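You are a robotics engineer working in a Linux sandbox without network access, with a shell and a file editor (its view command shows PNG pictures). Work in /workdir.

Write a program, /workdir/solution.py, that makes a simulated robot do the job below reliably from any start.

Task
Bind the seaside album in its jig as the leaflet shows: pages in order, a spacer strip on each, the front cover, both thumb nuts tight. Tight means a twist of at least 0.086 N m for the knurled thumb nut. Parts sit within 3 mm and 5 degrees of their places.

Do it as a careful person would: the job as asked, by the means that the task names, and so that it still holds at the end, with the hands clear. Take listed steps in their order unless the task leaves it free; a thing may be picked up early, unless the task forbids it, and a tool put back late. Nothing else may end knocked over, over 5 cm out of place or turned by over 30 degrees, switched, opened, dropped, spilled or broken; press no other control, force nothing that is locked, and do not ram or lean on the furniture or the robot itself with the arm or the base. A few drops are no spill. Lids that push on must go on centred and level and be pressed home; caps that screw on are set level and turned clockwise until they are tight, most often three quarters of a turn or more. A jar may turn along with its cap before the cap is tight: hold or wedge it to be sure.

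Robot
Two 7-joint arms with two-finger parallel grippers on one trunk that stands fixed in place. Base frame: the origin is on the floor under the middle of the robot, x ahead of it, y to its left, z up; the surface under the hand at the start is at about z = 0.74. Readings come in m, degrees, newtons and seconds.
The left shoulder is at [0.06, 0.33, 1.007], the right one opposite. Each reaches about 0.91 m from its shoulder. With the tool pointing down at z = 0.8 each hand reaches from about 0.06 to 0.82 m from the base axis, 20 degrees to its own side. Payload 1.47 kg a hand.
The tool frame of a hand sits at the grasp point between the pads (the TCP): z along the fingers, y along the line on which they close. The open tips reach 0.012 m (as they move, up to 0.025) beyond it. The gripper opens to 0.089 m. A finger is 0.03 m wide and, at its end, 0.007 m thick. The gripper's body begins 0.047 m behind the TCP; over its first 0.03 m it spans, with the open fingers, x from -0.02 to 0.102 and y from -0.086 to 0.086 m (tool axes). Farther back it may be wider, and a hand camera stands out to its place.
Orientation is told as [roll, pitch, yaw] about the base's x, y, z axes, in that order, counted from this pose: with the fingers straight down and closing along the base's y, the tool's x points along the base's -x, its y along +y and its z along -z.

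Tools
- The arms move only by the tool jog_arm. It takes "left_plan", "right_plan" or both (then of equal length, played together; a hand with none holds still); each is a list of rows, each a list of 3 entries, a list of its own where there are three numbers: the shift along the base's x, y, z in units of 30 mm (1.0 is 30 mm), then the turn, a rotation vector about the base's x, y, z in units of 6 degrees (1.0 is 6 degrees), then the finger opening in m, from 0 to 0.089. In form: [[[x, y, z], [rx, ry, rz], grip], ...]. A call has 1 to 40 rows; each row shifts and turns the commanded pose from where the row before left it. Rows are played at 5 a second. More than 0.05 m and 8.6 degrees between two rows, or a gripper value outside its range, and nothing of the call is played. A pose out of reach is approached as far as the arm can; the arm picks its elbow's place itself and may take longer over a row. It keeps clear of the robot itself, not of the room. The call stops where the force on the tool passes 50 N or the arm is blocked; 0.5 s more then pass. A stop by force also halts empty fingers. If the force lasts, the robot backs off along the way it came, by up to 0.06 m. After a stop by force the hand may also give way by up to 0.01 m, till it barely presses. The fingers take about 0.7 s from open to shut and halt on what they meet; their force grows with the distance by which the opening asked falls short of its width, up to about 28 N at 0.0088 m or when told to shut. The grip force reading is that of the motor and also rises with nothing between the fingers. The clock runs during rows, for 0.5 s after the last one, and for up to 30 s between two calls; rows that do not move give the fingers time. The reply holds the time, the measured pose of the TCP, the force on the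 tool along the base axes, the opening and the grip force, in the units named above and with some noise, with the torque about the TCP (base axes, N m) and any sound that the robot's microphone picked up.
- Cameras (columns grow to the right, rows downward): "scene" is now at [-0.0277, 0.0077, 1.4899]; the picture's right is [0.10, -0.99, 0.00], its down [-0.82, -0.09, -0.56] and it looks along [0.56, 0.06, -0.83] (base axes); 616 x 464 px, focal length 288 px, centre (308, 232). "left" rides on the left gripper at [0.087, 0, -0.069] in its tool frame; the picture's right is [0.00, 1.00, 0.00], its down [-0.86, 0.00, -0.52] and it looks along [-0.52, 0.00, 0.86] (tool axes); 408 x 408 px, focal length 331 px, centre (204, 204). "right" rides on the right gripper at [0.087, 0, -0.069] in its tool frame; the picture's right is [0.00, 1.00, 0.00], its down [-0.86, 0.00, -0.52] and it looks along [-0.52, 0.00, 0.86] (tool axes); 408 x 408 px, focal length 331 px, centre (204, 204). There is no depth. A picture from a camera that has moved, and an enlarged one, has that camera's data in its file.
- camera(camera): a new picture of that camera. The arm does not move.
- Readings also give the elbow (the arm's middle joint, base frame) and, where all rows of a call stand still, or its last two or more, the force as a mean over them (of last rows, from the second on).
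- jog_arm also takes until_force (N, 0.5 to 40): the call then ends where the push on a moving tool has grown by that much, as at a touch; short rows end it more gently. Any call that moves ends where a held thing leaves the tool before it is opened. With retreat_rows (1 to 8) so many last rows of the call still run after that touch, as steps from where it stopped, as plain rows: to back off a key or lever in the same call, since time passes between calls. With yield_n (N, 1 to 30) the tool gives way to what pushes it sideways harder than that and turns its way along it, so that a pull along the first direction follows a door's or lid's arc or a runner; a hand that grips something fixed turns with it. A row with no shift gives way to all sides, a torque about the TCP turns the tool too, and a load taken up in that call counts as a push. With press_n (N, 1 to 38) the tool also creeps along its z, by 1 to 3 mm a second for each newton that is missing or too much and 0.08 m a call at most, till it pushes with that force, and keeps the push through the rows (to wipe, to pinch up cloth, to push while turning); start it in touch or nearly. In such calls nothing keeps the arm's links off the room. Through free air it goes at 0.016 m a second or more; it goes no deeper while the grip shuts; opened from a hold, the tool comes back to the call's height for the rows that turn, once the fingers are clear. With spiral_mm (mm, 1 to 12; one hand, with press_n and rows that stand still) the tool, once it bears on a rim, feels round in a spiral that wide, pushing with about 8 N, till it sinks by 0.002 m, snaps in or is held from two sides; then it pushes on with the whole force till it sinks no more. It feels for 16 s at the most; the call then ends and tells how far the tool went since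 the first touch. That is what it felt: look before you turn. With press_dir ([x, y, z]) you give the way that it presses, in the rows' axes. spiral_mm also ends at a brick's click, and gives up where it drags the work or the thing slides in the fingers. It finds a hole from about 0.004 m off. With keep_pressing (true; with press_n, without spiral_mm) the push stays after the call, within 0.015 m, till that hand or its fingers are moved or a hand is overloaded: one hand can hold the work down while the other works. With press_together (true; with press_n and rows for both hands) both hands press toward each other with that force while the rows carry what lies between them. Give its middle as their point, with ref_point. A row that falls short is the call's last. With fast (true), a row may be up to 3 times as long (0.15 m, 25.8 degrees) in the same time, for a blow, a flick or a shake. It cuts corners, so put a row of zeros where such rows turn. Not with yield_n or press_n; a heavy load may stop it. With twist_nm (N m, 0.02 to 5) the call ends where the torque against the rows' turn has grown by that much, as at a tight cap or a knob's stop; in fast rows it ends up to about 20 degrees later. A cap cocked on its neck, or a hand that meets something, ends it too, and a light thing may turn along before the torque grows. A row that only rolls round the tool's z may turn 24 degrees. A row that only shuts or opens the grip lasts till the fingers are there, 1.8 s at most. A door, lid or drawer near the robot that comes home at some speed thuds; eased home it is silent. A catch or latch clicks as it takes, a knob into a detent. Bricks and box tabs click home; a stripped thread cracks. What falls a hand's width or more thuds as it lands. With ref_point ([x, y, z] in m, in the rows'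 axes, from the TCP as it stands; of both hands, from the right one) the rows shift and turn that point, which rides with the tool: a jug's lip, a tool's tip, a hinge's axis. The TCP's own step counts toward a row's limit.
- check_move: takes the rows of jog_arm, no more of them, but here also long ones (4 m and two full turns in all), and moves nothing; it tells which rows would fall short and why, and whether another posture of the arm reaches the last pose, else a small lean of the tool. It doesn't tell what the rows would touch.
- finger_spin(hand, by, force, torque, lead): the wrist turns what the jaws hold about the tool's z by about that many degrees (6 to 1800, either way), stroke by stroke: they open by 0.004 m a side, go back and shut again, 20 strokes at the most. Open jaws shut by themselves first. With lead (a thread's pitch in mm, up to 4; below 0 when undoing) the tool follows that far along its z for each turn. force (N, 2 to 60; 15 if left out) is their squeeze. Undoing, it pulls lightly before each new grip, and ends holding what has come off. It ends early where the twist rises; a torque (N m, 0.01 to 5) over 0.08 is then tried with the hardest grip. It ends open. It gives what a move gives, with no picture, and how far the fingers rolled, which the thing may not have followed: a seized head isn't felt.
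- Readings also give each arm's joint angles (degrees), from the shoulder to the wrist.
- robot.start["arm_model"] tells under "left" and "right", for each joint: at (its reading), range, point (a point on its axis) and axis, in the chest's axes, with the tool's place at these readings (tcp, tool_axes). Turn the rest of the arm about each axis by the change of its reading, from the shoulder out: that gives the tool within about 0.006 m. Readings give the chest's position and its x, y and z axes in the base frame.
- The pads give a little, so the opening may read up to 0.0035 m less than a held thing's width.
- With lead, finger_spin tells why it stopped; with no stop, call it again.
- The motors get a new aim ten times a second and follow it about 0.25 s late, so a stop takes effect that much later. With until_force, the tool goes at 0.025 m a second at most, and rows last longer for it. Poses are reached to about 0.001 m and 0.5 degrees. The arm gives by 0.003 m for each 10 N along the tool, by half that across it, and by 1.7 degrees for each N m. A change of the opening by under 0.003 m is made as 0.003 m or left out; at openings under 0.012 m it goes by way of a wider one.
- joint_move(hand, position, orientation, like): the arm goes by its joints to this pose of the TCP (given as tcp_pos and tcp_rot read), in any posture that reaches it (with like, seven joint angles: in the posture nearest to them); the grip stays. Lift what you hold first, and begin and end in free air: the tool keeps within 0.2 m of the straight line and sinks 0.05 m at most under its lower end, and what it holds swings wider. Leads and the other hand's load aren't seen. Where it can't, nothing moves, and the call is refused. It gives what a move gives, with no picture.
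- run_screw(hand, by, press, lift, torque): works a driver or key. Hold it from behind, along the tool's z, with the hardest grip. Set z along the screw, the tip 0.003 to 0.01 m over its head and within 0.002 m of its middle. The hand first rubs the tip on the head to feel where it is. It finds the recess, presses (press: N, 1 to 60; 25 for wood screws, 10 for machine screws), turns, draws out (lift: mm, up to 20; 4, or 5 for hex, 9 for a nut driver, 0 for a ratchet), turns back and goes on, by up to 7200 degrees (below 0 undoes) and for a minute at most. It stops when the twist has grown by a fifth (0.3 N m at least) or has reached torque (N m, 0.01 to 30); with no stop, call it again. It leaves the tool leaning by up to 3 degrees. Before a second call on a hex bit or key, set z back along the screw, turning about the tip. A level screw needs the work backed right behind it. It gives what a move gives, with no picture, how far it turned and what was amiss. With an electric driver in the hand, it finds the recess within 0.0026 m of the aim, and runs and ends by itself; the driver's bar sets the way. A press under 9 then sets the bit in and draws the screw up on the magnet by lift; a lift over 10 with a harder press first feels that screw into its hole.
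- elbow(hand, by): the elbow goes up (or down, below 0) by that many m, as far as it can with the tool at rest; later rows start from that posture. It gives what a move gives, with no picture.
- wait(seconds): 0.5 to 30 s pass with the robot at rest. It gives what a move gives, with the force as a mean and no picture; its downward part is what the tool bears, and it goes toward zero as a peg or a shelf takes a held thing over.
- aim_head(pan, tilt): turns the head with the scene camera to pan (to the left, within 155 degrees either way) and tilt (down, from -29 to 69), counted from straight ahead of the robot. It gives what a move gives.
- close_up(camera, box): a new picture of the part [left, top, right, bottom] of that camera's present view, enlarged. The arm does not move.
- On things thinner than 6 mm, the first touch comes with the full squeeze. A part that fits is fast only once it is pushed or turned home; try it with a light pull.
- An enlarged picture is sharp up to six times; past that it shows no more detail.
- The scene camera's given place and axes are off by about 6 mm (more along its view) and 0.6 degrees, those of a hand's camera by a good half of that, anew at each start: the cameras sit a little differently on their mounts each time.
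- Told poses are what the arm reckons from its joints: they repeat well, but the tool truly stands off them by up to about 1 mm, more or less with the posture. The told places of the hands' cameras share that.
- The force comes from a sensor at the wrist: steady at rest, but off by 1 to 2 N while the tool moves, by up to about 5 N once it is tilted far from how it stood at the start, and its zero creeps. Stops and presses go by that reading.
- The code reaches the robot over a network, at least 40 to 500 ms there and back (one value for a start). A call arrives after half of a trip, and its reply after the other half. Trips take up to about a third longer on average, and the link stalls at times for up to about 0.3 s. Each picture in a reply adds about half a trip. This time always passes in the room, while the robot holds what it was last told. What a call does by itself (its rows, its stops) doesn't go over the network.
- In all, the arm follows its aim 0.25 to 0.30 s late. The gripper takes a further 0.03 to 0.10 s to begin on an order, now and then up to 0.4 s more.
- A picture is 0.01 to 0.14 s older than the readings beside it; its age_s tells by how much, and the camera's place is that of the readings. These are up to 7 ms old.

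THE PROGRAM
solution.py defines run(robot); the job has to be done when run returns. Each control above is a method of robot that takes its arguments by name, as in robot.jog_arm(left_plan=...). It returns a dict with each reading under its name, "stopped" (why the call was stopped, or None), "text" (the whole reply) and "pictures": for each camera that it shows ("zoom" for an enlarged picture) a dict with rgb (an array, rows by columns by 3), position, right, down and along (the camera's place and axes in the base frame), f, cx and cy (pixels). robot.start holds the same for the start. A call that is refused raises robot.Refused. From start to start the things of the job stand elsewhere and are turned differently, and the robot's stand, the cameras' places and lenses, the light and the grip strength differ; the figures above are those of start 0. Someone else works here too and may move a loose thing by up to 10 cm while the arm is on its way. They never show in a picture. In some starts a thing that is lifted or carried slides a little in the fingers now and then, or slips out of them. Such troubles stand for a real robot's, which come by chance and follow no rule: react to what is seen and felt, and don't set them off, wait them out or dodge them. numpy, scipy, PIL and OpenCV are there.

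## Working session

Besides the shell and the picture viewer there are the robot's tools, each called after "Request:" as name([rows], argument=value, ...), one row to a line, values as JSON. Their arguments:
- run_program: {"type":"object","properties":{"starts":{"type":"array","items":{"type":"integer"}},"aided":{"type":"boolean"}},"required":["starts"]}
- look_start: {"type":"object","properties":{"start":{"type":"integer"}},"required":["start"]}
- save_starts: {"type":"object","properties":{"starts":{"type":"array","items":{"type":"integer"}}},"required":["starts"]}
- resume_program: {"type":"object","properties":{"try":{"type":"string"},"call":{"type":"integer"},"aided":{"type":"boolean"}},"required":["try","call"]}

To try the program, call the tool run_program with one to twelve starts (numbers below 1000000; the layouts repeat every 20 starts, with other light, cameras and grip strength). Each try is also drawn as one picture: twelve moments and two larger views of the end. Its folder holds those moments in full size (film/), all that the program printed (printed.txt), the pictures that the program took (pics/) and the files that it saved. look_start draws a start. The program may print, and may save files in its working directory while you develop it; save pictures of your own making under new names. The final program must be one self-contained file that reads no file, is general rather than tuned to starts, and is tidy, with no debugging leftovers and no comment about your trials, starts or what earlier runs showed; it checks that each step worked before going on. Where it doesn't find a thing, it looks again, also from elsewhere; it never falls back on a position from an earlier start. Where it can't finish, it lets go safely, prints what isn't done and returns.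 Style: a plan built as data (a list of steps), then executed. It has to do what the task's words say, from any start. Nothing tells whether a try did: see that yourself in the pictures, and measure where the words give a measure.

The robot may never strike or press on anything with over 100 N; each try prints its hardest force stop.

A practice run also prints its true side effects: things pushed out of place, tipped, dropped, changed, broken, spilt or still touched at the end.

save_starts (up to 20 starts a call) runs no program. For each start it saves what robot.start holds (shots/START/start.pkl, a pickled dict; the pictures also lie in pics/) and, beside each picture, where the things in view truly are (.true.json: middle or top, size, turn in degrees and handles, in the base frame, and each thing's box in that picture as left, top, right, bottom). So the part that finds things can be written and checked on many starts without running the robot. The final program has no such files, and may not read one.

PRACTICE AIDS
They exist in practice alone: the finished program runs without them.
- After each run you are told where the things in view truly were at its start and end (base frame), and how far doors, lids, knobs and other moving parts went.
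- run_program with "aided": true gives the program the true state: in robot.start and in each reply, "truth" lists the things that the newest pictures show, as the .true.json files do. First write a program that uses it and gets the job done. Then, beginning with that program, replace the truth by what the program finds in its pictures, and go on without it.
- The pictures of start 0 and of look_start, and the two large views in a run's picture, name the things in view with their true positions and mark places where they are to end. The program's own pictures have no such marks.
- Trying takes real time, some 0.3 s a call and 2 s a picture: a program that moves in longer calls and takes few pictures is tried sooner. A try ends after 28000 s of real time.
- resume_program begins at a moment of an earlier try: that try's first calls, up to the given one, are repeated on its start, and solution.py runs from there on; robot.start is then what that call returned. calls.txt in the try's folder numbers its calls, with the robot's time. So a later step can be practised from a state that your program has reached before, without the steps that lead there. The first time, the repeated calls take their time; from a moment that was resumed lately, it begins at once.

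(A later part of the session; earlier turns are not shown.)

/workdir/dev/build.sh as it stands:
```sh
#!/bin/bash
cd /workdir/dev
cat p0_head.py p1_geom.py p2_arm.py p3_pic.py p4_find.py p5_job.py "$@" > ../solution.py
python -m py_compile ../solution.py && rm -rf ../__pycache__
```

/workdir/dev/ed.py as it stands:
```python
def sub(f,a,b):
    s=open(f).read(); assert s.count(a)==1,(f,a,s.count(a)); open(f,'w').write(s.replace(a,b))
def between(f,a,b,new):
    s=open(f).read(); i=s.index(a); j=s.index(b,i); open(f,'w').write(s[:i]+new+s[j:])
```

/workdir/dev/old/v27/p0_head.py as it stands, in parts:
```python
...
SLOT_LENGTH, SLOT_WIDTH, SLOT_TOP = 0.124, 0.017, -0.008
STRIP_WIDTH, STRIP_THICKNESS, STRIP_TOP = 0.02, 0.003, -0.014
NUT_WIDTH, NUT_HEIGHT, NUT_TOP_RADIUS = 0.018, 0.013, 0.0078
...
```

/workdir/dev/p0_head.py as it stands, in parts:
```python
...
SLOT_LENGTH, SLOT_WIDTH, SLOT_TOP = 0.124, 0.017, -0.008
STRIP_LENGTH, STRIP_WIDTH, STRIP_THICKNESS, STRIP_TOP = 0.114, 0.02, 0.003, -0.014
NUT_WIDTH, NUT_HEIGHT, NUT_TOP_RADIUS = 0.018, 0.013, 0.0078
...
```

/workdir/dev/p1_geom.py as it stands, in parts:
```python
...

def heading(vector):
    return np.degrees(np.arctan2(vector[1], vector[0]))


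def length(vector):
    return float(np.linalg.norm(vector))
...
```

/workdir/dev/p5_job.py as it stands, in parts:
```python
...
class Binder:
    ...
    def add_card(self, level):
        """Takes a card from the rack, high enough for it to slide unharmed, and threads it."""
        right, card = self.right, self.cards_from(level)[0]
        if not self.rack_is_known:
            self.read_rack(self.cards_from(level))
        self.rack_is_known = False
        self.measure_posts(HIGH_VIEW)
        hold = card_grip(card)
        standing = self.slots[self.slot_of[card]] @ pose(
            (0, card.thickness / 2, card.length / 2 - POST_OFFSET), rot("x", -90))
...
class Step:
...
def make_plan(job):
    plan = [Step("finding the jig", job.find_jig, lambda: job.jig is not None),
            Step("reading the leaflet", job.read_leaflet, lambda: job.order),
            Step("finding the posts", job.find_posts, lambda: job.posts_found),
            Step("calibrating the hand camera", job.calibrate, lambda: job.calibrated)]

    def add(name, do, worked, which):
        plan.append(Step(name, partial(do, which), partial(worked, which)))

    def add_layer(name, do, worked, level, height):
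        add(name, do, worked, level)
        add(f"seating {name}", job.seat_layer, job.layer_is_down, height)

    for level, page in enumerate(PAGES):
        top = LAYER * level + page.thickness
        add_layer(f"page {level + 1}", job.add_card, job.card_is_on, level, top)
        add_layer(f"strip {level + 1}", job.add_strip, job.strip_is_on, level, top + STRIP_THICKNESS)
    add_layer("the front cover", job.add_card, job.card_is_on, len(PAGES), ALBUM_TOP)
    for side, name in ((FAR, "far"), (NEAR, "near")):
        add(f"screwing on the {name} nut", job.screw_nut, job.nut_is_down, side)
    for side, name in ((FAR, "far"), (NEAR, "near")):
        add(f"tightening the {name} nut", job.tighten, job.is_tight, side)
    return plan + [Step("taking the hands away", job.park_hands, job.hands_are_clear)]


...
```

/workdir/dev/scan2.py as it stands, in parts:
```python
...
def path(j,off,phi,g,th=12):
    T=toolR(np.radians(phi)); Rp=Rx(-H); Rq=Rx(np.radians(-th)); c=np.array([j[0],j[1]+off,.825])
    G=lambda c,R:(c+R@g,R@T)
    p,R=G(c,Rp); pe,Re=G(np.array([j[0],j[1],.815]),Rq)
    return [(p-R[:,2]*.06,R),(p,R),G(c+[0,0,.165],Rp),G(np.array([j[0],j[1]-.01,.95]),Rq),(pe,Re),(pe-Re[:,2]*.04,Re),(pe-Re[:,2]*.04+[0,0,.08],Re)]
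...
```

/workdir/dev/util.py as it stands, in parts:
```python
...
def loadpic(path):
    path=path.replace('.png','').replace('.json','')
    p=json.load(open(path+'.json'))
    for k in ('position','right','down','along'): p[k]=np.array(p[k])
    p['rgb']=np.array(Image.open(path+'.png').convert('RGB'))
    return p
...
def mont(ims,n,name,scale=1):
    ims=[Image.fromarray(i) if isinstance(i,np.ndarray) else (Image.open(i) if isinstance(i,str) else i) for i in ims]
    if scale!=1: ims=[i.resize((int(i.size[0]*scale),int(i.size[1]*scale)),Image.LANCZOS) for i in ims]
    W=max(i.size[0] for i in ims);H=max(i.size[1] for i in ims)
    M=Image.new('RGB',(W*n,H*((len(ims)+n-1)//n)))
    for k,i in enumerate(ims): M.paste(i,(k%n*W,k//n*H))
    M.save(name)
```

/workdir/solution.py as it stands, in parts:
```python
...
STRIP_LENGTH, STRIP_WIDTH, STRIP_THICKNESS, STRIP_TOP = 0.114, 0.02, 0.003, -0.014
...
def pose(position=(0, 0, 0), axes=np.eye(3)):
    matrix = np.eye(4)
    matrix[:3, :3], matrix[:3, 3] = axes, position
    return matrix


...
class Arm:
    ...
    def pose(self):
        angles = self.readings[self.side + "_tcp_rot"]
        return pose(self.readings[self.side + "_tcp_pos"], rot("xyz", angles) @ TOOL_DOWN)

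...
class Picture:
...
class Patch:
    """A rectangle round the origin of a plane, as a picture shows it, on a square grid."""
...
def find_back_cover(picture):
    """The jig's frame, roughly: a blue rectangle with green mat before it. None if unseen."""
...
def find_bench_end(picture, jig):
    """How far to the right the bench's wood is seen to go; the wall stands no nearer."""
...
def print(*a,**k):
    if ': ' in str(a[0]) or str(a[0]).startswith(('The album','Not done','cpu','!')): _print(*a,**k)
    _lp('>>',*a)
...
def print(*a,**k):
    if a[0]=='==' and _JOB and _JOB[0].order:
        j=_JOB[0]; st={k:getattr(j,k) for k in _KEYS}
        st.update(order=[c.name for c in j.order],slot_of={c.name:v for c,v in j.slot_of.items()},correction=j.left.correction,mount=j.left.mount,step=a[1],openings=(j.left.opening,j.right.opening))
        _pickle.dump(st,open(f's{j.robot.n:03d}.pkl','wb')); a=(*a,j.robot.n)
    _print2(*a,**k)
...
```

```bash
cd /workdir/dev; mkdir -p old/debug053; cp p[0-5]_*.py old/debug053/; python3 - <<'E'
import re
from ed import *
for f in ('p4_find.py','p5_job.py'):
    s=open(f).read()
    s=re.sub(r'^ *print\("(top|slots|cards|brown|posts|face|calibration|correction|gap|card|lowered|strip at|strip|nut at|nut|nut excess|==|! [a-z]+)",.*\n','',s,flags=re.M)
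    open(f,'w').write(s)
sub('p5_job.py','''"""Takes a card from the rack, high enough for it to slide unharmed, and threads it."""''','''"""Takes a page or the cover out of the rack and threads it on the posts."""''')
sub('p5_job.py','''        add_layer(f"strip {level + 1}", job.add_strip, job.strip_is_on, level, top + STRIP_THICKNESS)
''','''        top += STRIP_THICKNESS
        add_layer(f"strip {level + 1}", job.add_strip, job.strip_is_on, level, top)
''')
E
./build.sh; cd ..; grep -n "print(" solution.py; awk 'length>100{print FILENAME": "FNR": "length}' solution.py; python3 -m pyflakes solution.py 2>&1 | head; python3 - <<'E'
import re,ast
s=open('/workdir/solution.py').read(); t=ast.parse(s)
names=[n.id for x in t.body if isinstance(x,ast.Assign) for tg in x.targets for n in ast.walk(tg) if isinstance(n,ast.Name)]+[n.name for n in ast.walk(t) if isinstance(n,(ast.FunctionDef,ast.ClassDef))]
names+=[a.asname or a.name for x in t.body if isinstance(x,(ast.Import,ast.ImportFrom)) for a in x.names]
print([n for n in names if len(re.findall(r'\b'+n+r'\b',s))<2])
E
wc -l solution.py; sed -n '/def add_card/,/def add_strip/p' solution.py
```

```text
1119:                print(f"{card.name}: {trouble}; gripping it anew")
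1239:                print(f"a stray strip: {trouble}")
1262:            print("a strip has fallen before the rails: pushing it clear of them")
1445:            print(f"{name}: {trouble}")
1457:            print("Not done:", ", ".join(step.name for step in plan[number:]))
1459:    print("The album is bound; its nuts bore twists of",
python3.13: No module named pyflakes
['STRIP_LENGTH', 'heading']
1460 solution.py
    def add_card(self, level):
        """Takes a page or the cover out of the rack and threads it on the posts."""
        right, card = self.right, self.cards_from(level)[0]
        if not self.rack_is_known:
            self.read_rack(self.cards_from(level))
        self.rack_is_known = False
        self.measure_posts(HIGH_VIEW)
        hold = card_grip(card)
        standing = self.slots[self.slot_of[card]] @ pose(
            (0, card.thickness / 2, card.length / 2 - POST_OFFSET), rot("x", -90))
        grasp = standing @ hold
        before, lifted = grasp @ pose((0, 0, -0.04)), shifted(grasp, (0, 0, CARD_LIFT))
        arrival = self.card_at(0.16) @ pose((0, -0.015, 0)) @ hold
        # The fingers leave level, straight away from the far post, so as not to swing the card.
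        aside = shifted(self.card_at(THREADED) @ hold, self.posts[:3, :3] @ (-0.032, -0.018, 0))
        right.glide(shifted(before, (0, 0, 0.1)),
                    onward=[before, grasp, lifted, arrival, self.card_at(0.016) @ hold, aside])
        right.enter(grasp, 0.04, 0.018)
        # A card does not find its slot again; for a new grip it is stood on the mat beside it.
        resting = shifted(standing, (self.slots[0] - self.slots[1])[:3, 3] / 2)
        for tries_left in reversed(range(4)):
            try:
                self.bring_card(hold, arrival, resting)
                break
            except Trouble as trouble:
                if not (tries_left and right.holds and right.trail):
                    raise
                print(f"{card.name}: {trouble}; gripping it anew")
                right.set_down()
                right.check_hold()
                right.grip(0.009)
                right.feel(resting @ hold, 4, 0.004)
                self.measure_posts(HIGH_VIEW)
        right.hand_over(0.015, aside, shifted(aside, (0, 0, 0.1)), shifted(grasp, (0, 0, 0.18)))
        right.retreat()

    def bring_card(self, hold, arrival, resting):
        """Lifts the card between the fingers on to the posts, watching how it lies in them."""
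        right, held = self.right, hold
        right.lift(0, CARD_LIFT)
        right.trail[0] = resting @ hold
        right.carry(arrival)
        for height in (0.04, 0.016):
            held = self.measure_card(held)
            right.trail[0] = resting @ held
            if length(difference(held, hold)[0]) > SMALL_SLIDE:
                raise Trouble("it has slid in the fingers")
            right.carry(self.card_at(height) @ held)
        self.thread_card(held)

    def thread_card(self, hold):
        """Steers the held card's holes over the posts by sight and lowers it on them."""
        right = self.right
        for nudge in NUDGES:
            for height in (0.016, 0.008):
                right.move(self.card_at(height) @ hold, step=0.005)
                hold = self.measure_card(hold)
            right.settle(shifted(self.card_at(0.005) @ hold, nudge))
            goal = shifted(self.card_at(THREADED) @ hold, nudge)
            # Once the holes are round the tapered tips, a firmer push lets these centre the card.
            if right.feel(goal) and right.pose[2, 3] - goal[2, 3] < 0.0045:
                right.feel(goal, 5)
            right.check_hold()
            if right.pose[2, 3] - goal[2, 3] < 0.0015:
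                return
        raise Trouble("the card does not go on the posts")

    def measure_card(self, hold):
        """The right hand's pose in the frame of its card, from the card's holes."""
        expected = self.right.pose @ np.linalg.inv(hold)
        for slide, reach in ((0, 0.02), (0.02, 0.045), (0.07, 0.045)):
            plane = expected @ pose((0, slide, 0))
            picture = self.left.look(apply(plane, PAIR), reach)
            pairs = find_pairs(picture, plane, (SPACING / 2 + reach, reach), HOLE_RADIUS, 0.004)
            if pairs:
                seen = pair_frame(at_true_range(picture, pairs[0]), expected[:3, 2])
                return np.linalg.inv(seen) @ self.right.pose
        raise Trouble("the card's holes do not show")

    # Spacer strips and nuts

    def lower_on(self, place, hold, hover, deepest, enough):
        """Lowers what the left hand holds on to a place, feeling round where it sticks.

        The heights are those of the part's frame above the place.
        """
        left = self.left

        def is_down():
            left.check_hold()
            return (left.pose @ np.linalg.inv(hold))[2, 3] - place[2, 3] < enough

        left.settle(place @ pose((0, 0, hover)) @ hold)
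        if not left.feel(place @ pose((0, 0, deepest)) @ hold, 3.5):
            raise Trouble("the part meets nothing")
        for _ in range(3):
            if is_down():
                return
            left.spiral()
        if not is_down():
            raise Trouble("the part does not go on the posts")

    def loose_strips(self, picture, spot):
        def is_threaded(strip):
            shift, _ = difference(self.posts, strip)
            return length(shift[:2]) < 0.004 and shift[2] < -0.006

        return [strip for height in (STRIP_TOP, ALBUM_TOP) for strip in
                find_strips(picture, spot @ pose((0, 0, height)), (0.15, 0.17), 0.01, 0.7)
                if not is_threaded(strip)]

    def find_strip(self):
        """The frame of the loose strip that is nearest to the posts, from a close look."""
        rough = self.search_board(STRIP_PLACES, self.loose_strips, "spacer strip")

        def look():
            picture = self.left.look(apply(rough, PAIR), 0.02)
            return find_strips(picture, rough, (0.055, 0.02), 0.004, 0.6)

        strips = self.search(above(rough, 0.08), look, onward=[
            rough @ STRIP_GRIP, above(rough, 0.09), above(self.posts, 0.01)])
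        if not strips:
            raise Trouble("the spacer strip is no longer where it was")
        return strips[0]

    def lies_on_rails(self, strip):
        (ahead, aside, up), turn = difference(RAILS, np.linalg.inv(self.jig) @ strip)
        return abs(ahead) < 0.012 and aside > -0.02 and abs(up) < 0.003 and abs(turn[2]) < 20

    def clears_jig(self, pinch, span=0.028):
        """Whether fingers that reach so far to either side have room beside the jig's wall."""
        outline = [(x, y, 0) for x in (-0.015, 0.015) for y in (-span, 0, span)]
        places = apply(np.linalg.inv(self.jig) @ pinch, outline)
        return places[0, 2] > -0.006 or (abs(places[:, :2]) > JIG_HALF).any(1).all()

    def return_strip(self, strip):
        """Lays a stray strip back on the rails, pinching it wherever the fingers get round it."""
        left = self.left
        pinches = [strip @ pose((side * along, 0, 0))
                   for along in (0.01, 0.04, 0.058, 0.062) for side in (1, -1)]
        for pinch in filter(self.clears_jig, pinches):
            try:
                left.enter(pinch @ STRIP_GRIP, 0.06, 0.03, slack=0.0065)
                taken_at = left.lift(STRIP_SQUEEZE, self.posts[2, 3] + 0.02 - strip[2, 3])
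                left.trail[0] = self.jig @ RAILS @ np.linalg.inv(strip) @ taken_at
                return
            except Trouble as trouble:
                print(f"a stray strip: {trouble}")
            finally:
                left.retreat()
        # In the gap before the rails there is no room for the fingers, till an end sticks out.
        self.shove((-0.074, 0.11), (-0.03, 0.11), 115, 0.07)

    def shove(self, start, end, yaw, opening):
        """Skims slowly over the mat, with one finger's pad going from one place to another."""
        left, from_tip = self.left, pose((0, -opening / 2, -fingertip(opening)))
        start, end = (self.jig @ hand_down((*place, MAT), yaw) @ from_tip for place in (start, end))
        left.grip(opening)
        left.glide(shifted(start, (0, 0, 0.08)), onward=[start, end])
        left.hand_over(opening + 0.003, left.aim)
        left.move(shifted(start, (0, 0, 0.025)))
        left.feel(shifted(start, (0, 0, -0.003)), 2, 0.0015)
        left.feel(shifted(left.aim, difference(start, end)[0] + 0.0003 * UP), 10, 0.001)
        left.move(shifted(left.aim, (0, 0, 0.08)))
        left.way_out = []

    def add_strip(self, level):
```

```bash
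cd /workdir/dev; python3 - <<'E'
from ed import *
sub('p0_head.py','STRIP_LENGTH, STRIP_WIDTH, STRIP_THICKNESS, STRIP_TOP = 0.114, 0.02, 0.003, -0.014','STRIP_WIDTH, STRIP_THICKNESS, STRIP_TOP = 0.02, 0.003, -0.014')
sub('p1_geom.py','''def heading(vector):
    return np.degrees(np.arctan2(vector[1], vector[0]))


''','')
E
./build.sh; cd ..; python3 -c "import ast;ast.parse(open('solution.py').read()); import solution; print('ok')"; rm -rf __pycache__; cp solution.py dev/old/solution_final054.py; grep -h "^>> brown" runs/052*/log.txt | cut -c1-60 | head -12; grep -n "#" solution.py | grep -v "^[0-9]*:# ---" | cut -c1-150
```

```text
ok
>> brown 0.0 [0.7897 0.799  0.8102]
>> brown 0.0 [0.7808 0.7917 0.8052]
>> brown 0.0 [0.7825 0.7952 0.8079]
>> brown 0.0 [0.7809 0.7935 0.8072]
>> brown 0.0 [0.8182 0.8328 0.8502]
>> brown 0.0 [0.8154 0.8297 0.8463]
>> brown 0.0 [0.8201 0.8339 0.8541]
>> brown 0.0 [0.8152 0.8282 0.847 ]
>> brown 0.0 [0.801  0.8113 0.8242]
>> brown 0.0 [0.795  0.8082 0.8236]
>> brown 0.0 [0.7958 0.8084 0.8237]
>> brown 0.0 [0.7972 0.8108 0.8216]
19:# The kit. The jig's frame lies in the middle of the back cover's face, with y toward the spine.
20:# A card's or a strip's frame lies on its face, between its holes.
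51:# Poses
94:# The arms' kinematics and bulk. The robot keeps clear of itself but not of the room, so the
95:# postures are chosen here.
104:# Balls that cover the arm: link, centre in that link's frame, radius.
163:        # The arm's plane swings about the shoulder-wrist line till joints 5 and 6 are square.
242:# Moving an arm
298:    # Straight moves
317:        # Very small turns are not played at once, so the turn asked for is kept as the aim.
347:    # Holding things. The trail leads from where the held thing was taken to where it is now; the
348:    # way out leads the open fingers from between the parts into free air.
415:    # Moves by the joints
483:            # With the upper arm upright, a pose does not tell the first and third joints apart.
518:    # The hand's camera
537:# Pictures
776:    # From aside, a bar's foot shows beside its top.
804:# The job
813:# Shifts of a view for a second and third look, and of a card that rests on a post.
817:# Where on the board to look for loose parts: where they belong, then all round.
878:    # Looking and touching
959:    # Getting to know the bench
1046:    # The stack. Its top is known only from the newest look at it.
1056:            # A layer that hangs on a post can hide its tip.
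1082:    # Pages and cover
1101:        # The fingers leave level, straight away from the far post, so as not to swing the card.
1106:        # A card does not find its slot again; for a new grip it is stood on the mat beside it.
1147:            # Once the holes are round the tapered tips, a firmer push lets these centre the card.
1167:    # Spacer strips and nuts
1238:        # In the gap before the rails there is no room for the fingers, till an end sticks out.
1394:# The plan
```

Request:
run_program(starts=[6000,6001,6002,6003,6006,6007,6010,6011,6013,6014,6016,6018])

```text
start 6000: the program ran to its end; ended at 1090 s after 484 calls; force stops 0; side effects: none; picture: runs/054_start6000/film.png
truly, at the start (base frame, m): whale album page middle [0.45, -0.14, 0.825], turned 90.0 degrees; spacer strip middle [0.47, 0.22, 0.762], turned -90.0 degrees; seahorse album page middle [0.45, -0.052, 0.825], turned 90.0 degrees; spacer strip middle [0.47, 0.272, 0.762], turned -90.0 degrees; octopus album page middle [0.45, -0.184, 0.825], turned 90.0 degrees; spacer strip middle [0.47, 0.324, 0.762], turned -90.0 degrees; compass album page middle [0.45, -0.096, 0.825], turned 90.0 degrees; spacer strip middle [0.47, 0.376, 0.762], turned -90.0 degrees; album front cover middle [0.45, -0.231, 0.828], turned -3.0 degrees; knurled thumb nut middle [0.345, 0.24, 0.755], turned 90.0 degrees; knurled thumb nut middle [0.345, 0.32, 0.755], turned 90.0 degrees; album back cover middle [0.45, 0.08, 0.792], turned -90.0 degrees; album project board middle [0.43, 0.08, 0.76], turned -90.0 degrees; album leaflet middle [0.711, 0.062, 0.873], turned -92.0 degrees
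truly, at the end (base frame, m): whale album page middle [0.449, 0.081, 0.78], turned -90.0 degrees; spacer strip middle [0.449, 0.146, 0.781], turned -90.0 degrees; seahorse album page middle [0.448, 0.081, 0.785], turned -91.0 degrees; spacer strip middle [0.449, 0.147, 0.786], turned -91.0 degrees; octopus album page middle [0.45, 0.08, 0.79], turned -91.0 degrees; spacer strip middle [0.45, 0.147, 0.791], turned -90.0 degrees; album front cover middle [0.45, 0.08, 0.799], turned -90.0 degrees; knurled thumb nut middle [0.485, 0.147, 0.807], turned 80.0 degrees; knurled thumb nut middle [0.415, 0.147, 0.807], turned 84.0 degrees; cotton cloth middle [0.598, 0.619, 0.759], its own corners [[0.669, 0.731, 0.755], [0.573, 0.695, 0.741], [0.464, 0.687, 0.741], [0.644, 0.513, 0.741]], 31% lying open; album back cover middle [0.45, 0.081, 0.792], turned -90.0 degrees; album project board middle [0.43, 0.08, 0.76], turned -90.0 degrees
The album is bound; its nuts bore twists of 0.142 and 0.185 N m.

start 6001: the program ran to its end; ended at 1057 s after 590 calls; force stops 0; side effects: none; picture: runs/054_start6001/film.png
truly, at the start (base frame, m): whale album page middle [0.4, -0.24, 0.825], turned 90.0 degrees; spacer strip middle [0.42, 0.12, 0.762], turned -90.0 degrees; seahorse album page middle [0.4, -0.152, 0.825], turned 90.0 degrees; spacer strip middle [0.42, 0.172, 0.762], turned -90.0 degrees; octopus album page middle [0.4, -0.284, 0.825], turned 90.0 degrees; spacer strip middle [0.42, 0.224, 0.762], turned -90.0 degrees; compass album page middle [0.4, -0.196, 0.825], turned 90.0 degrees; spacer strip middle [0.42, 0.276, 0.762], turned -90.0 degrees; album front cover middle [0.4, -0.331, 0.828], turned -3.0 degrees; knurled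 thumb nut middle [0.295, 0.14, 0.755], turned 90.0 degrees; knurled thumb nut middle [0.295, 0.22, 0.755], turned 90.0 degrees; album back cover middle [0.4, -0.02, 0.792], turned -90.0 degrees; album leaflet middle [0.655, -0.036, 0.873], turned -89.0 degrees; album project board middle [0.38, -0.02, 0.76], turned -90.0 degrees
truly, at the end (base frame, m): whale album page middle [0.399, -0.019, 0.78], turned -91.0 degrees; spacer strip middle [0.401, 0.047, 0.781], turned -89.0 degrees; seahorse album page middle [0.401, -0.02, 0.785], turned -90.0 degrees; octopus album page middle [0.4, -0.02, 0.79], turned -90.0 degrees; spacer strip middle [0.401, 0.046, 0.791], turned -90.0 degrees; compass album page middle [0.401, -0.019, 0.795], turned -90.0 degrees; spacer strip middle [0.401, 0.047, 0.796], turned -90.0 degrees; album front cover middle [0.401, -0.019, 0.799], turned -90.0 degrees; knurled thumb nut middle [0.427, 0.097, 0.758], turned 135.0 degrees; knurled thumb nut middle [0.435, 0.047, 0.807], turned 93.0 degrees; cotton cloth middle [0.548, 0.519, 0.759], its own corners [[0.619, 0.631, 0.755], [0.523, 0.595, 0.741], [0.414, 0.587, 0.741], [0.594, 0.413, 0.741]], 31% lying open; album back cover middle [0.401, -0.019, 0.792], turned -90.0 degrees; album project board middle [0.38, -0.02, 0.76], turned -90.0 degrees
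screwing on the near nut: the nut is no longer where it was
screwing on the near nut: the nut is no longer where it was
screwing on the near nut: no nut is in sight
screwing on the near nut: the nut is no longer where it was
screwing on the near nut: the nut is no longer where it was
screwing on the near nut: the nut is no longer where it was
screwing on the near nut: the nut is no longer where it was
screwing on the near nut: the nut is no longer where it was
Not done: screwing on the near nut, tightening the far nut, tightening the near nut, taking the hands away

start 6002: the program ran to its end; ended at 1139 s after 453 calls; force stops 0; side effects: none; picture: runs/054_start6002/film.png
truly, at the start (base frame, m): whale album page middle [0.5, -0.24, 0.825], turned 90.0 degrees; spacer strip middle [0.52, 0.12, 0.762], turned -90.0 degrees; seahorse album page middle [0.5, -0.152, 0.825], turned 90.0 degrees; spacer strip middle [0.52, 0.172, 0.762], turned -90.0 degrees; octopus album page middle [0.5, -0.284, 0.825], turned 90.0 degrees; spacer strip middle [0.52, 0.224, 0.762], turned -90.0 degrees; compass album page middle [0.5, -0.196, 0.825], turned 90.0 degrees; spacer strip middle [0.52, 0.276, 0.762], turned -90.0 degrees; album front cover middle [0.5, -0.329, 0.828], turned 90.0 degrees; knurled thumb nut middle [0.381, 0.148, 0.755], turned -85.0 degrees; knurled thumb nut middle [0.395, 0.231, 0.755], turned -111.0 degrees; album back cover middle [0.5, -0.02, 0.792], turned -90.0 degrees; album project board middle [0.48, -0.02, 0.76], turned -90.0 degrees; album leaflet middle [0.762, 0.017, 0.873], turned -89.0 degrees
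truly, at the end (base frame, m): whale album page middle [0.498, -0.019, 0.78], turned -91.0 degrees; spacer strip middle [0.501, 0.047, 0.781], turned -90.0 degrees; seahorse album page middle [0.5, -0.02, 0.785], turned -91.0 degrees; octopus album page middle [0.499, -0.019, 0.79], turned -91.0 degrees; album front cover middle [0.501, -0.02, 0.799], turned -90.0 degrees; knurled thumb nut middle [0.535, 0.047, 0.807], turned -87.0 degrees; knurled thumb nut middle [0.465, 0.047, 0.807], turned -118.0 degrees; cotton cloth middle [0.648, 0.519, 0.759], its own corners [[0.719, 0.631, 0.755], [0.623, 0.595, 0.741], [0.514, 0.587, 0.741], [0.694, 0.413, 0.741]], 31% lying open; album back cover middle [0.5, -0.019, 0.792], turned -90.0 degrees; album project board middle [0.48, -0.02, 0.76], turned -90.0 degrees
The album is bound; its nuts bore twists of 0.178 and 0.148 N m.

start 6003: the program ran to its end; ended at 1037 s after 475 calls; force stops 0; side effects: none; picture: runs/054_start6003/film.png
truly, at the start (base frame, m): whale album page middle [0.4, -0.24, 0.825], turned 90.0 degrees; spacer strip middle [0.42, 0.12, 0.762], turned -90.0 degrees; seahorse album page middle [0.4, -0.152, 0.825], turned 90.0 degrees; spacer strip middle [0.42, 0.172, 0.762], turned -90.0 degrees; octopus album page middle [0.4, -0.284, 0.825], turned 90.0 degrees; spacer strip middle [0.42, 0.224, 0.762], turned -90.0 degrees; compass album page middle [0.4, -0.196, 0.825], turned 90.0 degrees; spacer strip middle [0.42, 0.276, 0.762], turned -90.0 degrees; album front cover middle [0.4, -0.331, 0.828], turned -3.0 degrees; knurled thumb nut middle [0.295, 0.14, 0.755], turned 90.0 degrees; knurled thumb nut middle [0.295, 0.22, 0.755], turned 90.0 degrees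; album back cover middle [0.4, -0.02, 0.792], turned -90.0 degrees; album leaflet middle [0.664, -0.019, 0.873], turned -91.0 degrees; album project board middle [0.38, -0.02, 0.76], turned -90.0 degrees
truly, at the end (base frame, m): whale album page middle [0.398, -0.019, 0.78], turned -91.0 degrees; spacer strip middle [0.399, 0.047, 0.781], turned -90.0 degrees; seahorse album page middle [0.399, -0.019, 0.785], turned -90.0 degrees; spacer strip middle [0.399, 0.046, 0.786], turned -90.0 degrees; octopus album page middle [0.399, -0.019, 0.79], turned -90.0 degrees; album front cover middle [0.399, -0.02, 0.799], turned -90.0 degrees; knurled thumb nut middle [0.434, 0.047, 0.807], turned 81.0 degrees; knurled thumb nut middle [0.364, 0.047, 0.807], turned 82.0 degrees; cotton cloth middle [0.548, 0.519, 0.759], its own corners [[0.62, 0.631, 0.755], [0.523, 0.595, 0.741], [0.414, 0.587, 0.741], [0.594, 0.413, 0.741]], 31% lying open; album back cover middle [0.399, -0.019, 0.792], turned -90.0 degrees; album project board middle [0.38, -0.02, 0.76], turned -90.0 degrees
The album is bound; its nuts bore twists of 0.180 and 0.185 N m.

start 6006: the program ran to its end; ended at 1188 s after 474 calls; force stops 0; side effects: none; picture: runs/054_start6006/film.png
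truly, at the start (base frame, m): whale album page middle [0.4, -0.14, 0.825], turned 90.0 degrees; spacer strip middle [0.42, 0.22, 0.762], turned -90.0 degrees; seahorse album page middle [0.4, -0.052, 0.825], turned 90.0 degrees; spacer strip middle [0.42, 0.272, 0.762], turned -90.0 degrees; octopus album page middle [0.4, -0.184, 0.825], turned 90.0 degrees; spacer strip middle [0.42, 0.324, 0.762], turned -90.0 degrees; compass album page middle [0.4, -0.096, 0.825], turned 90.0 degrees; spacer strip middle [0.42, 0.376, 0.762], turned -90.0 degrees; album front cover middle [0.4, -0.231, 0.828], turned -3.0 degrees; knurled thumb nut middle [0.295, 0.24, 0.755], turned 90.0 degrees; album back cover middle [0.4, 0.08, 0.792], turned -90.0 degrees; album project board middle [0.38, 0.08, 0.76], turned -90.0 degrees; album leaflet middle [0.661, 0.046, 0.873], turned -88.0 degrees
truly, at the end (base frame, m): whale album page middle [0.399, 0.081, 0.78], turned -91.0 degrees; spacer strip middle [0.4, 0.147, 0.781], turned -91.0 degrees; seahorse album page middle [0.398, 0.081, 0.785], turned -91.0 degrees; spacer strip middle [0.4, 0.147, 0.786], turned -90.0 degrees; octopus album page middle [0.399, 0.08, 0.79], turned -91.0 degrees; album front cover middle [0.4, 0.081, 0.799], turned -91.0 degrees; knurled thumb nut middle [0.435, 0.146, 0.807], turned 80.0 degrees; knurled thumb nut middle [0.365, 0.147, 0.807], turned 83.0 degrees; cotton cloth middle [0.548, 0.619, 0.759], its own corners [[0.62, 0.731, 0.755], [0.523, 0.695, 0.741], [0.414, 0.687, 0.741], [0.594, 0.513, 0.741]], 31% lying open; album back cover middle [0.4, 0.08, 0.792], turned -90.0 degrees; album project board middle [0.38, 0.08, 0.76], turned -90.0 degrees
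The album is bound; its nuts bore twists of 0.166 and 0.194 N m.

start 6007: the program ran to its end; ended at 1189 s after 488 calls; force stops 0; side effects: none; picture: runs/054_start6007/film.png
truly, at the start (base frame, m): whale album page middle [0.4, -0.19, 0.825], turned 90.0 degrees; spacer strip middle [0.42, 0.17, 0.762], turned -90.0 degrees; seahorse album page middle [0.4, -0.102, 0.825], turned 90.0 degrees; spacer strip middle [0.42, 0.222, 0.762], turned -90.0 degrees; octopus album page middle [0.4, -0.234, 0.825], turned 90.0 degrees; spacer strip middle [0.42, 0.274, 0.762], turned -90.0 degrees; compass album page middle [0.4, -0.146, 0.825], turned 90.0 degrees; spacer strip middle [0.42, 0.326, 0.762], turned -90.0 degrees; album front cover middle [0.4, -0.281, 0.828], turned -3.0 degrees; knurled thumb nut middle [0.295, 0.19, 0.755], turned 90.0 degrees; knurled thumb nut middle [0.294, 0.28, 0.755], turned 75.0 degrees; album back cover middle [0.4, 0.03, 0.792], turned -90.0 degrees; album leaflet middle [0.658, 0.047, 0.873], turned -91.0 degrees; album project board middle [0.38, 0.03, 0.76], turned -90.0 degrees
truly, at the end (base frame, m): whale album page middle [0.398, 0.03, 0.78], turned -91.0 degrees; spacer strip middle [0.401, 0.097, 0.781], turned -90.0 degrees; seahorse album page middle [0.399, 0.03, 0.785], turned -91.0 degrees; spacer strip middle [0.401, 0.096, 0.786], turned -89.0 degrees; octopus album page middle [0.401, 0.03, 0.79], turned -89.0 degrees; album front cover middle [0.401, 0.03, 0.799], turned -90.0 degrees; knurled thumb nut middle [0.435, 0.096, 0.807], turned 84.0 degrees; knurled thumb nut middle [0.365, 0.096, 0.807], turned 61.0 degrees; cotton cloth middle [0.548, 0.569, 0.759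], its own corners [[0.619, 0.681, 0.755], [0.523, 0.645, 0.741], [0.414, 0.637, 0.741], [0.594, 0.463, 0.741]], 31% lying open; album back cover middle [0.4, 0.03, 0.792], turned -90.0 degrees; album project board middle [0.38, 0.03, 0.76], turned -90.0 degrees
screwing on the near nut: the part is not between the fingers
The album is bound; its nuts bore twists of 0.148 and 0.161 N m.

start 6010: the program ran to its end; ended at 1051 s after 455 calls; force stops 0; side effects: none; picture: runs/054_start6010/film.png
truly, at the start (base frame, m): whale album page middle [0.65, -0.19, 0.825], turned 90.0 degrees; spacer strip middle [0.67, 0.17, 0.762], turned -90.0 degrees; seahorse album page middle [0.65, -0.102, 0.825], turned 90.0 degrees; spacer strip middle [0.67, 0.222, 0.762], turned -90.0 degrees; octopus album page middle [0.65, -0.234, 0.825], turned 90.0 degrees; spacer strip middle [0.67, 0.274, 0.762], turned -90.0 degrees; compass album page middle [0.65, -0.146, 0.825], turned 90.0 degrees; spacer strip middle [0.67, 0.326, 0.762], turned -90.0 degrees; album front cover middle [0.65, -0.279, 0.828], turned 90.0 degrees; knurled thumb nut middle [0.563, 0.184, 0.755], turned -48.0 degrees; knurled thumb nut middle [0.545, 0.27, 0.755], turned 90.0 degrees; album back cover middle [0.65, 0.03, 0.792], turned -90.0 degrees; album project board middle [0.63, 0.03, 0.76], turned -90.0 degrees
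truly, at the end (base frame, m): whale album page middle [0.649, 0.03, 0.78], turned -91.0 degrees; spacer strip middle [0.65, 0.096, 0.781], turned -90.0 degrees; seahorse album page middle [0.648, 0.03, 0.785], turned -91.0 degrees; spacer strip middle [0.651, 0.096, 0.786], turned -90.0 degrees; octopus album page middle [0.651, 0.03, 0.79], turned -90.0 degrees; album front cover middle [0.651, 0.03, 0.799], turned -90.0 degrees; knurled thumb nut middle [0.685, 0.096, 0.807], turned -58.0 degrees; knurled thumb nut middle [0.615, 0.096, 0.807], turned 77.0 degrees; cotton cloth middle [0.798, 0.569, 0.759], its own corners [[0.869, 0.681, 0.755], [0.773, 0.645, 0.741], [0.664, 0.637, 0.741], [0.844, 0.463, 0.741]], 31% lying open; album back cover middle [0.65, 0.03, 0.792], turned -90.0 degrees; album project board middle [0.63, 0.03, 0.76], turned -90.0 degrees
The album is bound; its nuts bore twists of 0.192 and 0.203 N m.

start 6011: the program ran to its end; ended at 1075 s after 476 calls; force stops 0; side effects: none; picture: runs/054_start6011/film.png
truly, at the start (base frame, m): whale album page middle [0.55, -0.09, 0.825], turned 90.0 degrees; spacer strip middle [0.57, 0.27, 0.762], turned -90.0 degrees; seahorse album page middle [0.55, -0.002, 0.825], turned 90.0 degrees; spacer strip middle [0.57, 0.322, 0.762], turned -90.0 degrees; octopus album page middle [0.55, -0.134, 0.825], turned 90.0 degrees; spacer strip middle [0.57, 0.374, 0.762], turned -90.0 degrees; compass album page middle [0.55, -0.046, 0.825], turned 90.0 degrees; spacer strip middle [0.57, 0.426, 0.762], turned -90.0 degrees; album front cover middle [0.55, -0.179, 0.828], turned 90.0 degrees; knurled thumb nut middle [0.429, 0.297, 0.755], turned 91.0 degrees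; knurled thumb nut middle [0.445, 0.37, 0.755], turned 90.0 degrees; album back cover middle [0.55, 0.13, 0.792], turned -90.0 degrees; album project board middle [0.53, 0.13, 0.76], turned -90.0 degrees
truly, at the end (base frame, m): whale album page middle [0.549, 0.13, 0.78], turned -91.0 degrees; spacer strip middle [0.55, 0.196, 0.781], turned -90.0 degrees; seahorse album page middle [0.549, 0.13, 0.785], turned -91.0 degrees; spacer strip middle [0.55, 0.196, 0.786], turned -91.0 degrees; octopus album page middle [0.549, 0.13, 0.79], turned -91.0 degrees; spacer strip middle [0.55, 0.196, 0.791], turned -91.0 degrees; album front cover middle [0.55, 0.13, 0.799], turned -90.0 degrees; knurled thumb nut middle [0.585, 0.196, 0.807], turned 83.0 degrees; knurled thumb nut middle [0.515, 0.196, 0.807], turned 83.0 degrees; cotton cloth middle [0.698, 0.669, 0.759], its own corners [[0.769, 0.781, 0.755], [0.673, 0.745, 0.741], [0.564, 0.737, 0.741], [0.744, 0.563, 0.741]], 31% lying open; album back cover middle [0.55, 0.13, 0.792], turned -90.0 degrees; album project board middle [0.53, 0.13, 0.76], turned -90.0 degrees
The album is bound; its nuts bore twists of 0.162 and 0.175 N m.

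start 6013: the program ran to its end; ended at 1072 s after 476 calls; force stops 0; side effects: none; picture: runs/054_start6013/film.png
truly, at the start (base frame, m): whale album page middle [0.4, -0.14, 0.825], turned 90.0 degrees; spacer strip middle [0.42, 0.22, 0.762], turned -90.0 degrees; seahorse album page middle [0.4, -0.052, 0.825], turned 90.0 degrees; spacer strip middle [0.42, 0.272, 0.762], turned -90.0 degrees; octopus album page middle [0.4, -0.184, 0.825], turned 90.0 degrees; spacer strip middle [0.42, 0.324, 0.762], turned -90.0 degrees; compass album page middle [0.4, -0.096, 0.825], turned 90.0 degrees; spacer strip middle [0.42, 0.376, 0.762], turned -90.0 degrees; album front cover middle [0.4, -0.231, 0.828], turned -3.0 degrees; knurled thumb nut middle [0.295, 0.24, 0.755], turned 90.0 degrees; knurled thumb nut middle [0.292, 0.337, 0.755], turned 10.0 degrees; album back cover middle [0.4, 0.08, 0.792], turned -90.0 degrees; album project board middle [0.38, 0.08, 0.76], turned -90.0 degrees; album leaflet middle [0.661, 0.067, 0.873], turned -91.0 degrees
truly, at the end (base frame, m): spacer strip middle [0.401, 0.146, 0.781], turned -89.0 degrees; seahorse album page middle [0.4, 0.079, 0.785], turned -90.0 degrees; spacer strip middle [0.4, 0.146, 0.786], turned -90.0 degrees; octopus album page middle [0.4, 0.08, 0.79], turned -90.0 degrees; album front cover middle [0.4, 0.08, 0.799], turned -90.0 degrees; knurled thumb nut middle [0.435, 0.146, 0.807], turned 82.0 degrees; knurled thumb nut middle [0.365, 0.146, 0.807], turned 3.0 degrees; cotton cloth middle [0.548, 0.619, 0.759], its own corners [[0.619, 0.731, 0.755], [0.523, 0.695, 0.741], [0.414, 0.687, 0.741], [0.594, 0.513, 0.741]], 31% lying open; album back cover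 middle [0.4, 0.08, 0.792], turned -90.0 degrees; album project board middle [0.38, 0.08, 0.76], turned -90.0 degrees
The album is bound; its nuts bore twists of 0.162 and 0.150 N m.

start 6014: the program ran to its end; ended at 1056 s after 473 calls; force stops 0; side effects: none; picture: runs/054_start6014/film.png
truly, at the start (base frame, m): whale album page middle [0.5, -0.19, 0.825], turned 90.0 degrees; spacer strip middle [0.52, 0.17, 0.762], turned -90.0 degrees; seahorse album page middle [0.5, -0.102, 0.825], turned 90.0 degrees; spacer strip middle [0.52, 0.222, 0.762], turned -90.0 degrees; octopus album page middle [0.5, -0.234, 0.825], turned 90.0 degrees; spacer strip middle [0.52, 0.274, 0.762], turned -90.0 degrees; compass album page middle [0.5, -0.146, 0.825], turned 90.0 degrees; spacer strip middle [0.52, 0.326, 0.762], turned -90.0 degrees; album front cover middle [0.5, -0.279, 0.828], turned 90.0 degrees; knurled thumb nut middle [0.424, 0.181, 0.755], turned -49.0 degrees; knurled thumb nut middle [0.409, 0.269, 0.755], turned -134.0 degrees; album back cover middle [0.5, 0.03, 0.792], turned -90.0 degrees; album project board middle [0.48, 0.03, 0.76], turned -90.0 degrees; album leaflet middle [0.763, 0.004, 0.873], turned -90.0 degrees
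truly, at the end (base frame, m): whale album page middle [0.5, 0.031, 0.78], turned -90.0 degrees; spacer strip middle [0.499, 0.097, 0.781], turned -90.0 degrees; seahorse album page middle [0.498, 0.031, 0.785], turned -91.0 degrees; spacer strip middle [0.499, 0.097, 0.786], turned -90.0 degrees; octopus album page middle [0.499, 0.031, 0.79], turned -90.0 degrees; album front cover middle [0.499, 0.03, 0.799], turned -90.0 degrees; knurled thumb nut middle [0.535, 0.097, 0.807], turned -60.0 degrees; knurled thumb nut middle [0.465, 0.097, 0.807], turned -140.0 degrees; cotton cloth middle [0.648, 0.569, 0.759], its own corners [[0.719, 0.681, 0.755], [0.623, 0.645, 0.741], [0.514, 0.637, 0.741], [0.694, 0.463, 0.741]], 31% lying open; album back cover middle [0.499, 0.031, 0.792], turned -90.0 degrees; album project board middle [0.48, 0.03, 0.76], turned -90.0 degrees
The album is bound; its nuts bore twists of 0.153 and 0.175 N m.

start 6016: the program ran to its end; ended at 1214 s after 469 calls; force stops 0; side effects: none; picture: runs/054_start6016/film.png
truly, at the start (base frame, m): whale album page middle [0.45, -0.24, 0.825], turned 90.0 degrees; spacer strip middle [0.47, 0.12, 0.762], turned -90.0 degrees; seahorse album page middle [0.45, -0.152, 0.825], turned 90.0 degrees; spacer strip middle [0.47, 0.172, 0.762], turned -90.0 degrees; octopus album page middle [0.45, -0.284, 0.825], turned 90.0 degrees; spacer strip middle [0.47, 0.224, 0.762], turned -90.0 degrees; compass album page middle [0.45, -0.196, 0.825], turned 90.0 degrees; spacer strip middle [0.47, 0.276, 0.762], turned -90.0 degrees; album front cover middle [0.45, -0.331, 0.828], turned -3.0 degrees; knurled thumb nut middle [0.345, 0.22, 0.755], turned 90.0 degrees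; album back cover middle [0.45, -0.02, 0.792], turned -90.0 degrees; album project board middle [0.43, -0.02, 0.76], turned -90.0 degrees; album leaflet middle [0.706, -0.005, 0.873], turned -91.0 degrees
truly, at the end (base frame, m): whale album page middle [0.449, -0.021, 0.78], turned -91.0 degrees; spacer strip middle [0.451, 0.046, 0.781], turned -90.0 degrees; seahorse album page middle [0.45, -0.021, 0.785], turned -91.0 degrees; spacer strip middle [0.45, 0.045, 0.786], turned -90.0 degrees; octopus album page middle [0.449, -0.021, 0.79], turned -90.0 degrees; album front cover middle [0.451, -0.021, 0.799], turned -90.0 degrees; knurled thumb nut middle [0.485, 0.045, 0.807], turned 88.0 degrees; knurled thumb nut middle [0.415, 0.045, 0.807], turned 83.0 degrees; cotton cloth middle [0.598, 0.519, 0.759], its own corners [[0.67, 0.631, 0.755], [0.573, 0.595, 0.741], [0.464, 0.587, 0.741], [0.644, 0.413, 0.741]], 31% lying open; album back cover middle [0.45, -0.021, 0.792], turned -90.0 degrees; album project board middle [0.43, -0.02, 0.76], turned -90.0 degrees
The album is bound; its nuts bore twists of 0.175 and 0.134 N m.

start 6018: the program ran to its end; ended at 0 s after 1 calls; force stops 0; side effects: none; picture: runs/054_start6018/film.png
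truly, at the start (base frame, m): whale album page middle [0.5, -0.29, 0.825], turned 90.0 degrees; spacer strip middle [0.52, 0.07, 0.762], turned -90.0 degrees; seahorse album page middle [0.5, -0.202, 0.825], turned 90.0 degrees; spacer strip middle [0.52, 0.122, 0.762], turned -90.0 degrees; octopus album page middle [0.5, -0.334, 0.825], turned 90.0 degrees; spacer strip middle [0.52, 0.174, 0.762], turned -90.0 degrees; compass album page middle [0.5, -0.246, 0.825], turned 90.0 degrees; spacer strip middle [0.52, 0.226, 0.762], turned -90.0 degrees; album front cover middle [0.5, -0.381, 0.828], turned -3.0 degrees; knurled thumb nut middle [0.395, 0.09, 0.755], turned 90.0 degrees; knurled thumb nut middle [0.395, 0.17, 0.755], turned 90.0 degrees; album back cover middle [0.5, -0.07, 0.792], turned -90.0 degrees; album project board middle [0.48, -0.07, 0.76], turned -90.0 degrees; album leaflet middle [0.756, -0.081, 0.873], turned -91.0 degrees
truly, at the end (base frame, m): whale album page middle [0.5, -0.29, 0.825], turned 90.0 degrees; spacer strip middle [0.52, 0.07, 0.762], turned -90.0 degrees; seahorse album page middle [0.5, -0.202, 0.825], turned 90.0 degrees; spacer strip middle [0.52, 0.122, 0.762], turned -90.0 degrees; octopus album page middle [0.5, -0.334, 0.825], turned 90.0 degrees; spacer strip middle [0.52, 0.174, 0.762], turned -90.0 degrees; compass album page middle [0.5, -0.246, 0.825], turned 90.0 degrees; spacer strip middle [0.52, 0.226, 0.762], turned -90.0 degrees; album front cover middle [0.5, -0.381, 0.828], turned -3.0 degrees; knurled thumb nut middle [0.395, 0.09, 0.755], turned 90.0 degrees; knurled thumb nut middle [0.395, 0.17, 0.755], turned 90.0 degrees; album back cover middle [0.5, -0.07, 0.792], turned -90.0 degrees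; album project board middle [0.48, -0.07, 0.76], turned -90.0 degrees; album leaflet middle [0.756, -0.081, 0.873], turned -91.0 degrees
reading the leaflet: the right arm finds no free way to [ 0.438 -0.529  1.048]
reading the leaflet: the right arm finds no free way to [ 0.438 -0.529  1.048]
reading the leaflet: the right arm finds no free way to [ 0.438 -0.529  1.048]
reading the leaflet: the right arm finds no free way to [ 0.438 -0.529  1.048]
reading the leaflet: the right arm finds no free way to [ 0.438 -0.529  1.048]
reading the leaflet: the right arm finds no free way to [ 0.438 -0.529  1.048]
reading the leaflet: the right arm finds no free way to [ 0.438 -0.529  1.048]
reading the leaflet: the right arm finds no free way to [ 0.438 -0.529  1.048]
giving up: the right arm finds no free way to [ 0.438 -0.529  1.048]
Not done: reading the leaflet, finding the posts, calibrating the hand camera, page 1, seating page 1, strip 1, seating strip 1, page 2, seating page 2, strip 2, seating strip 2, page 3, seating page 3, strip 3, seating strip 3, page 4, seating page 4, strip 4, seating strip 4, the front cover, seating the front cover, screwing on the far nut, screwing on the near nut, tightening the far nut, tightening the near nut, taking the hands away
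```

```bash
cd /workdir/runs; ls 054_start6018 054_start6018/pics; ls 054_start6001 ; grep -n "finger_spin" 054_start6001/calls.txt | cut -c1-300; ls 054_start6001/pics | tail -130 | grep png | tr '\n' ' '
```

```text
054_start6018:
calls.txt
film
film.png
pics
printed.txt
solution.py

054_start6018/pics:
000_left.json
000_left.png
000_right.json
000_right.png
000_scene.json
000_scene.png
001_scene.json
001_scene.png
calls.txt
film
film.png
pics
printed.txt
solution.py
373:373 657.8 s finger_spin
398:398 752.4 s finger_spin
399:399 820.8 s finger_spin
400:400 832.8 s finger_spin
482_zoom.png 484_zoom.png 487_left.png 490_left.png 493_left.png 495_zoom.png 497_zoom.png 499_zoom.png 501_zoom.png 503_zoom.png 505_zoom.png 508_left.png 511_left.png 514_left.png 517_left.png 521_left.png 527_left.png 529_zoom.png 531_zoom.png 533_zoom.png 536_left.png 539_left.png 542_left.png 547_zoom.png 549_zoom.png 551_zoom.png 553_zoom.png 555_zoom.png 557_zoom.png 561_left.png 564_left.png 567_left.png 569_zoom.png 571_zoom.png 573_zoom.png 575_zoom.png 577_zoom.png 579_zoom.png 582_left.png 585_left.png 588_left.png 590_zoom.png 592_zoom.png 594_zoom.png 596_zoom.png 598_zoom.png 600_zoom.png 603_left.png 606_left.png 610_left.png 612_zoom.png 614_zoom.png 616_zoom.png 618_zoom.png 620_zoom.png 622_zoom.png 625_left.png 628_left.png 631_left.png 633_zoom.png 635_zoom.png 637_zoom.png 639_zoom.png 641_zoom.png 643_zoom.png 
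```

```bash
cd /workdir/runs; sed -n 372,412p 054_start6001/calls.txt | tr '\n' ';'; echo; ls 054_start6001/pics | grep png | awk -F_ '$1>=405 && $1<=470' | tr '\n' ' '; cd ../dev; python3 - <<'E'
import sys; sys.path.insert(0,'/workdir')
from util import *
import solution as S
p=loadpic('/workdir/runs/054_start6018/pics/001_scene'); P=S.Picture(p)
jig=S.find_back_cover(P); print(jig[:3,3], S.find_bench_end(P,jig))
patch=S.Patch(P,S.pose(jig[:3,3]+(0.08,-0.7,-S.JIG_HEIGHT)),(0.25,0.35),0.004)
im=patch.rgb[::-1,::-1].astype('uint8')
mont([p['rgb'],cv2.resize(im,None,fx=3,fy=3)],2,'/workdir/view/a.png')
E
rm -rf /workdir/__pycache__
```

```text
372 636.3 s jog_arm;373 657.8 s finger_spin;374 659.1 s jog_arm;375 662.3 s jog_arm;376 663.7 s jog_arm;377 664.9 s jog_arm;378 665.0 s close_up;379 666.1 s jog_arm;380 666.1 s close_up;381 667.4 s jog_arm;382 667.5 s close_up;383 668.6 s jog_arm;384 670.2 s jog_arm;385 670.4 s camera;386 672.6 s jog_arm;387 672.7 s close_up;388 674.2 s jog_arm;389 675.2 s jog_arm;390 679.0 s jog_arm;391 680.8 s jog_arm;392 682.4 s jog_arm;393 683.8 s jog_arm;394 686.5 s jog_arm;395 686.5 s close_up;396 688.2 s jog_arm;397 691.0 s jog_arm;398 752.4 s finger_spin;399 820.8 s finger_spin;400 832.8 s finger_spin;401 834.0 s jog_arm;402 840.0 s jog_arm;403 841.4 s jog_arm;404 842.5 s jog_arm;405 842.5 s close_up;406 844.2 s jog_arm;407 845.4 s jog_arm;408 849.0 s jog_arm;409 850.5 s jog_arm;410 852.1 s jog_arm;411 853.1 s jog_arm;412 854.2 s jog_arm;
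406_zoom.png 414_zoom.png 426_zoom.png 428_zoom.png 430_zoom.png 434_left.png 436_zoom.png 444_zoom.png 456_zoom.png 465_left.png 468_left.png [ 0.48800001 -0.069       0.778     ] -0.6059999982714652
```

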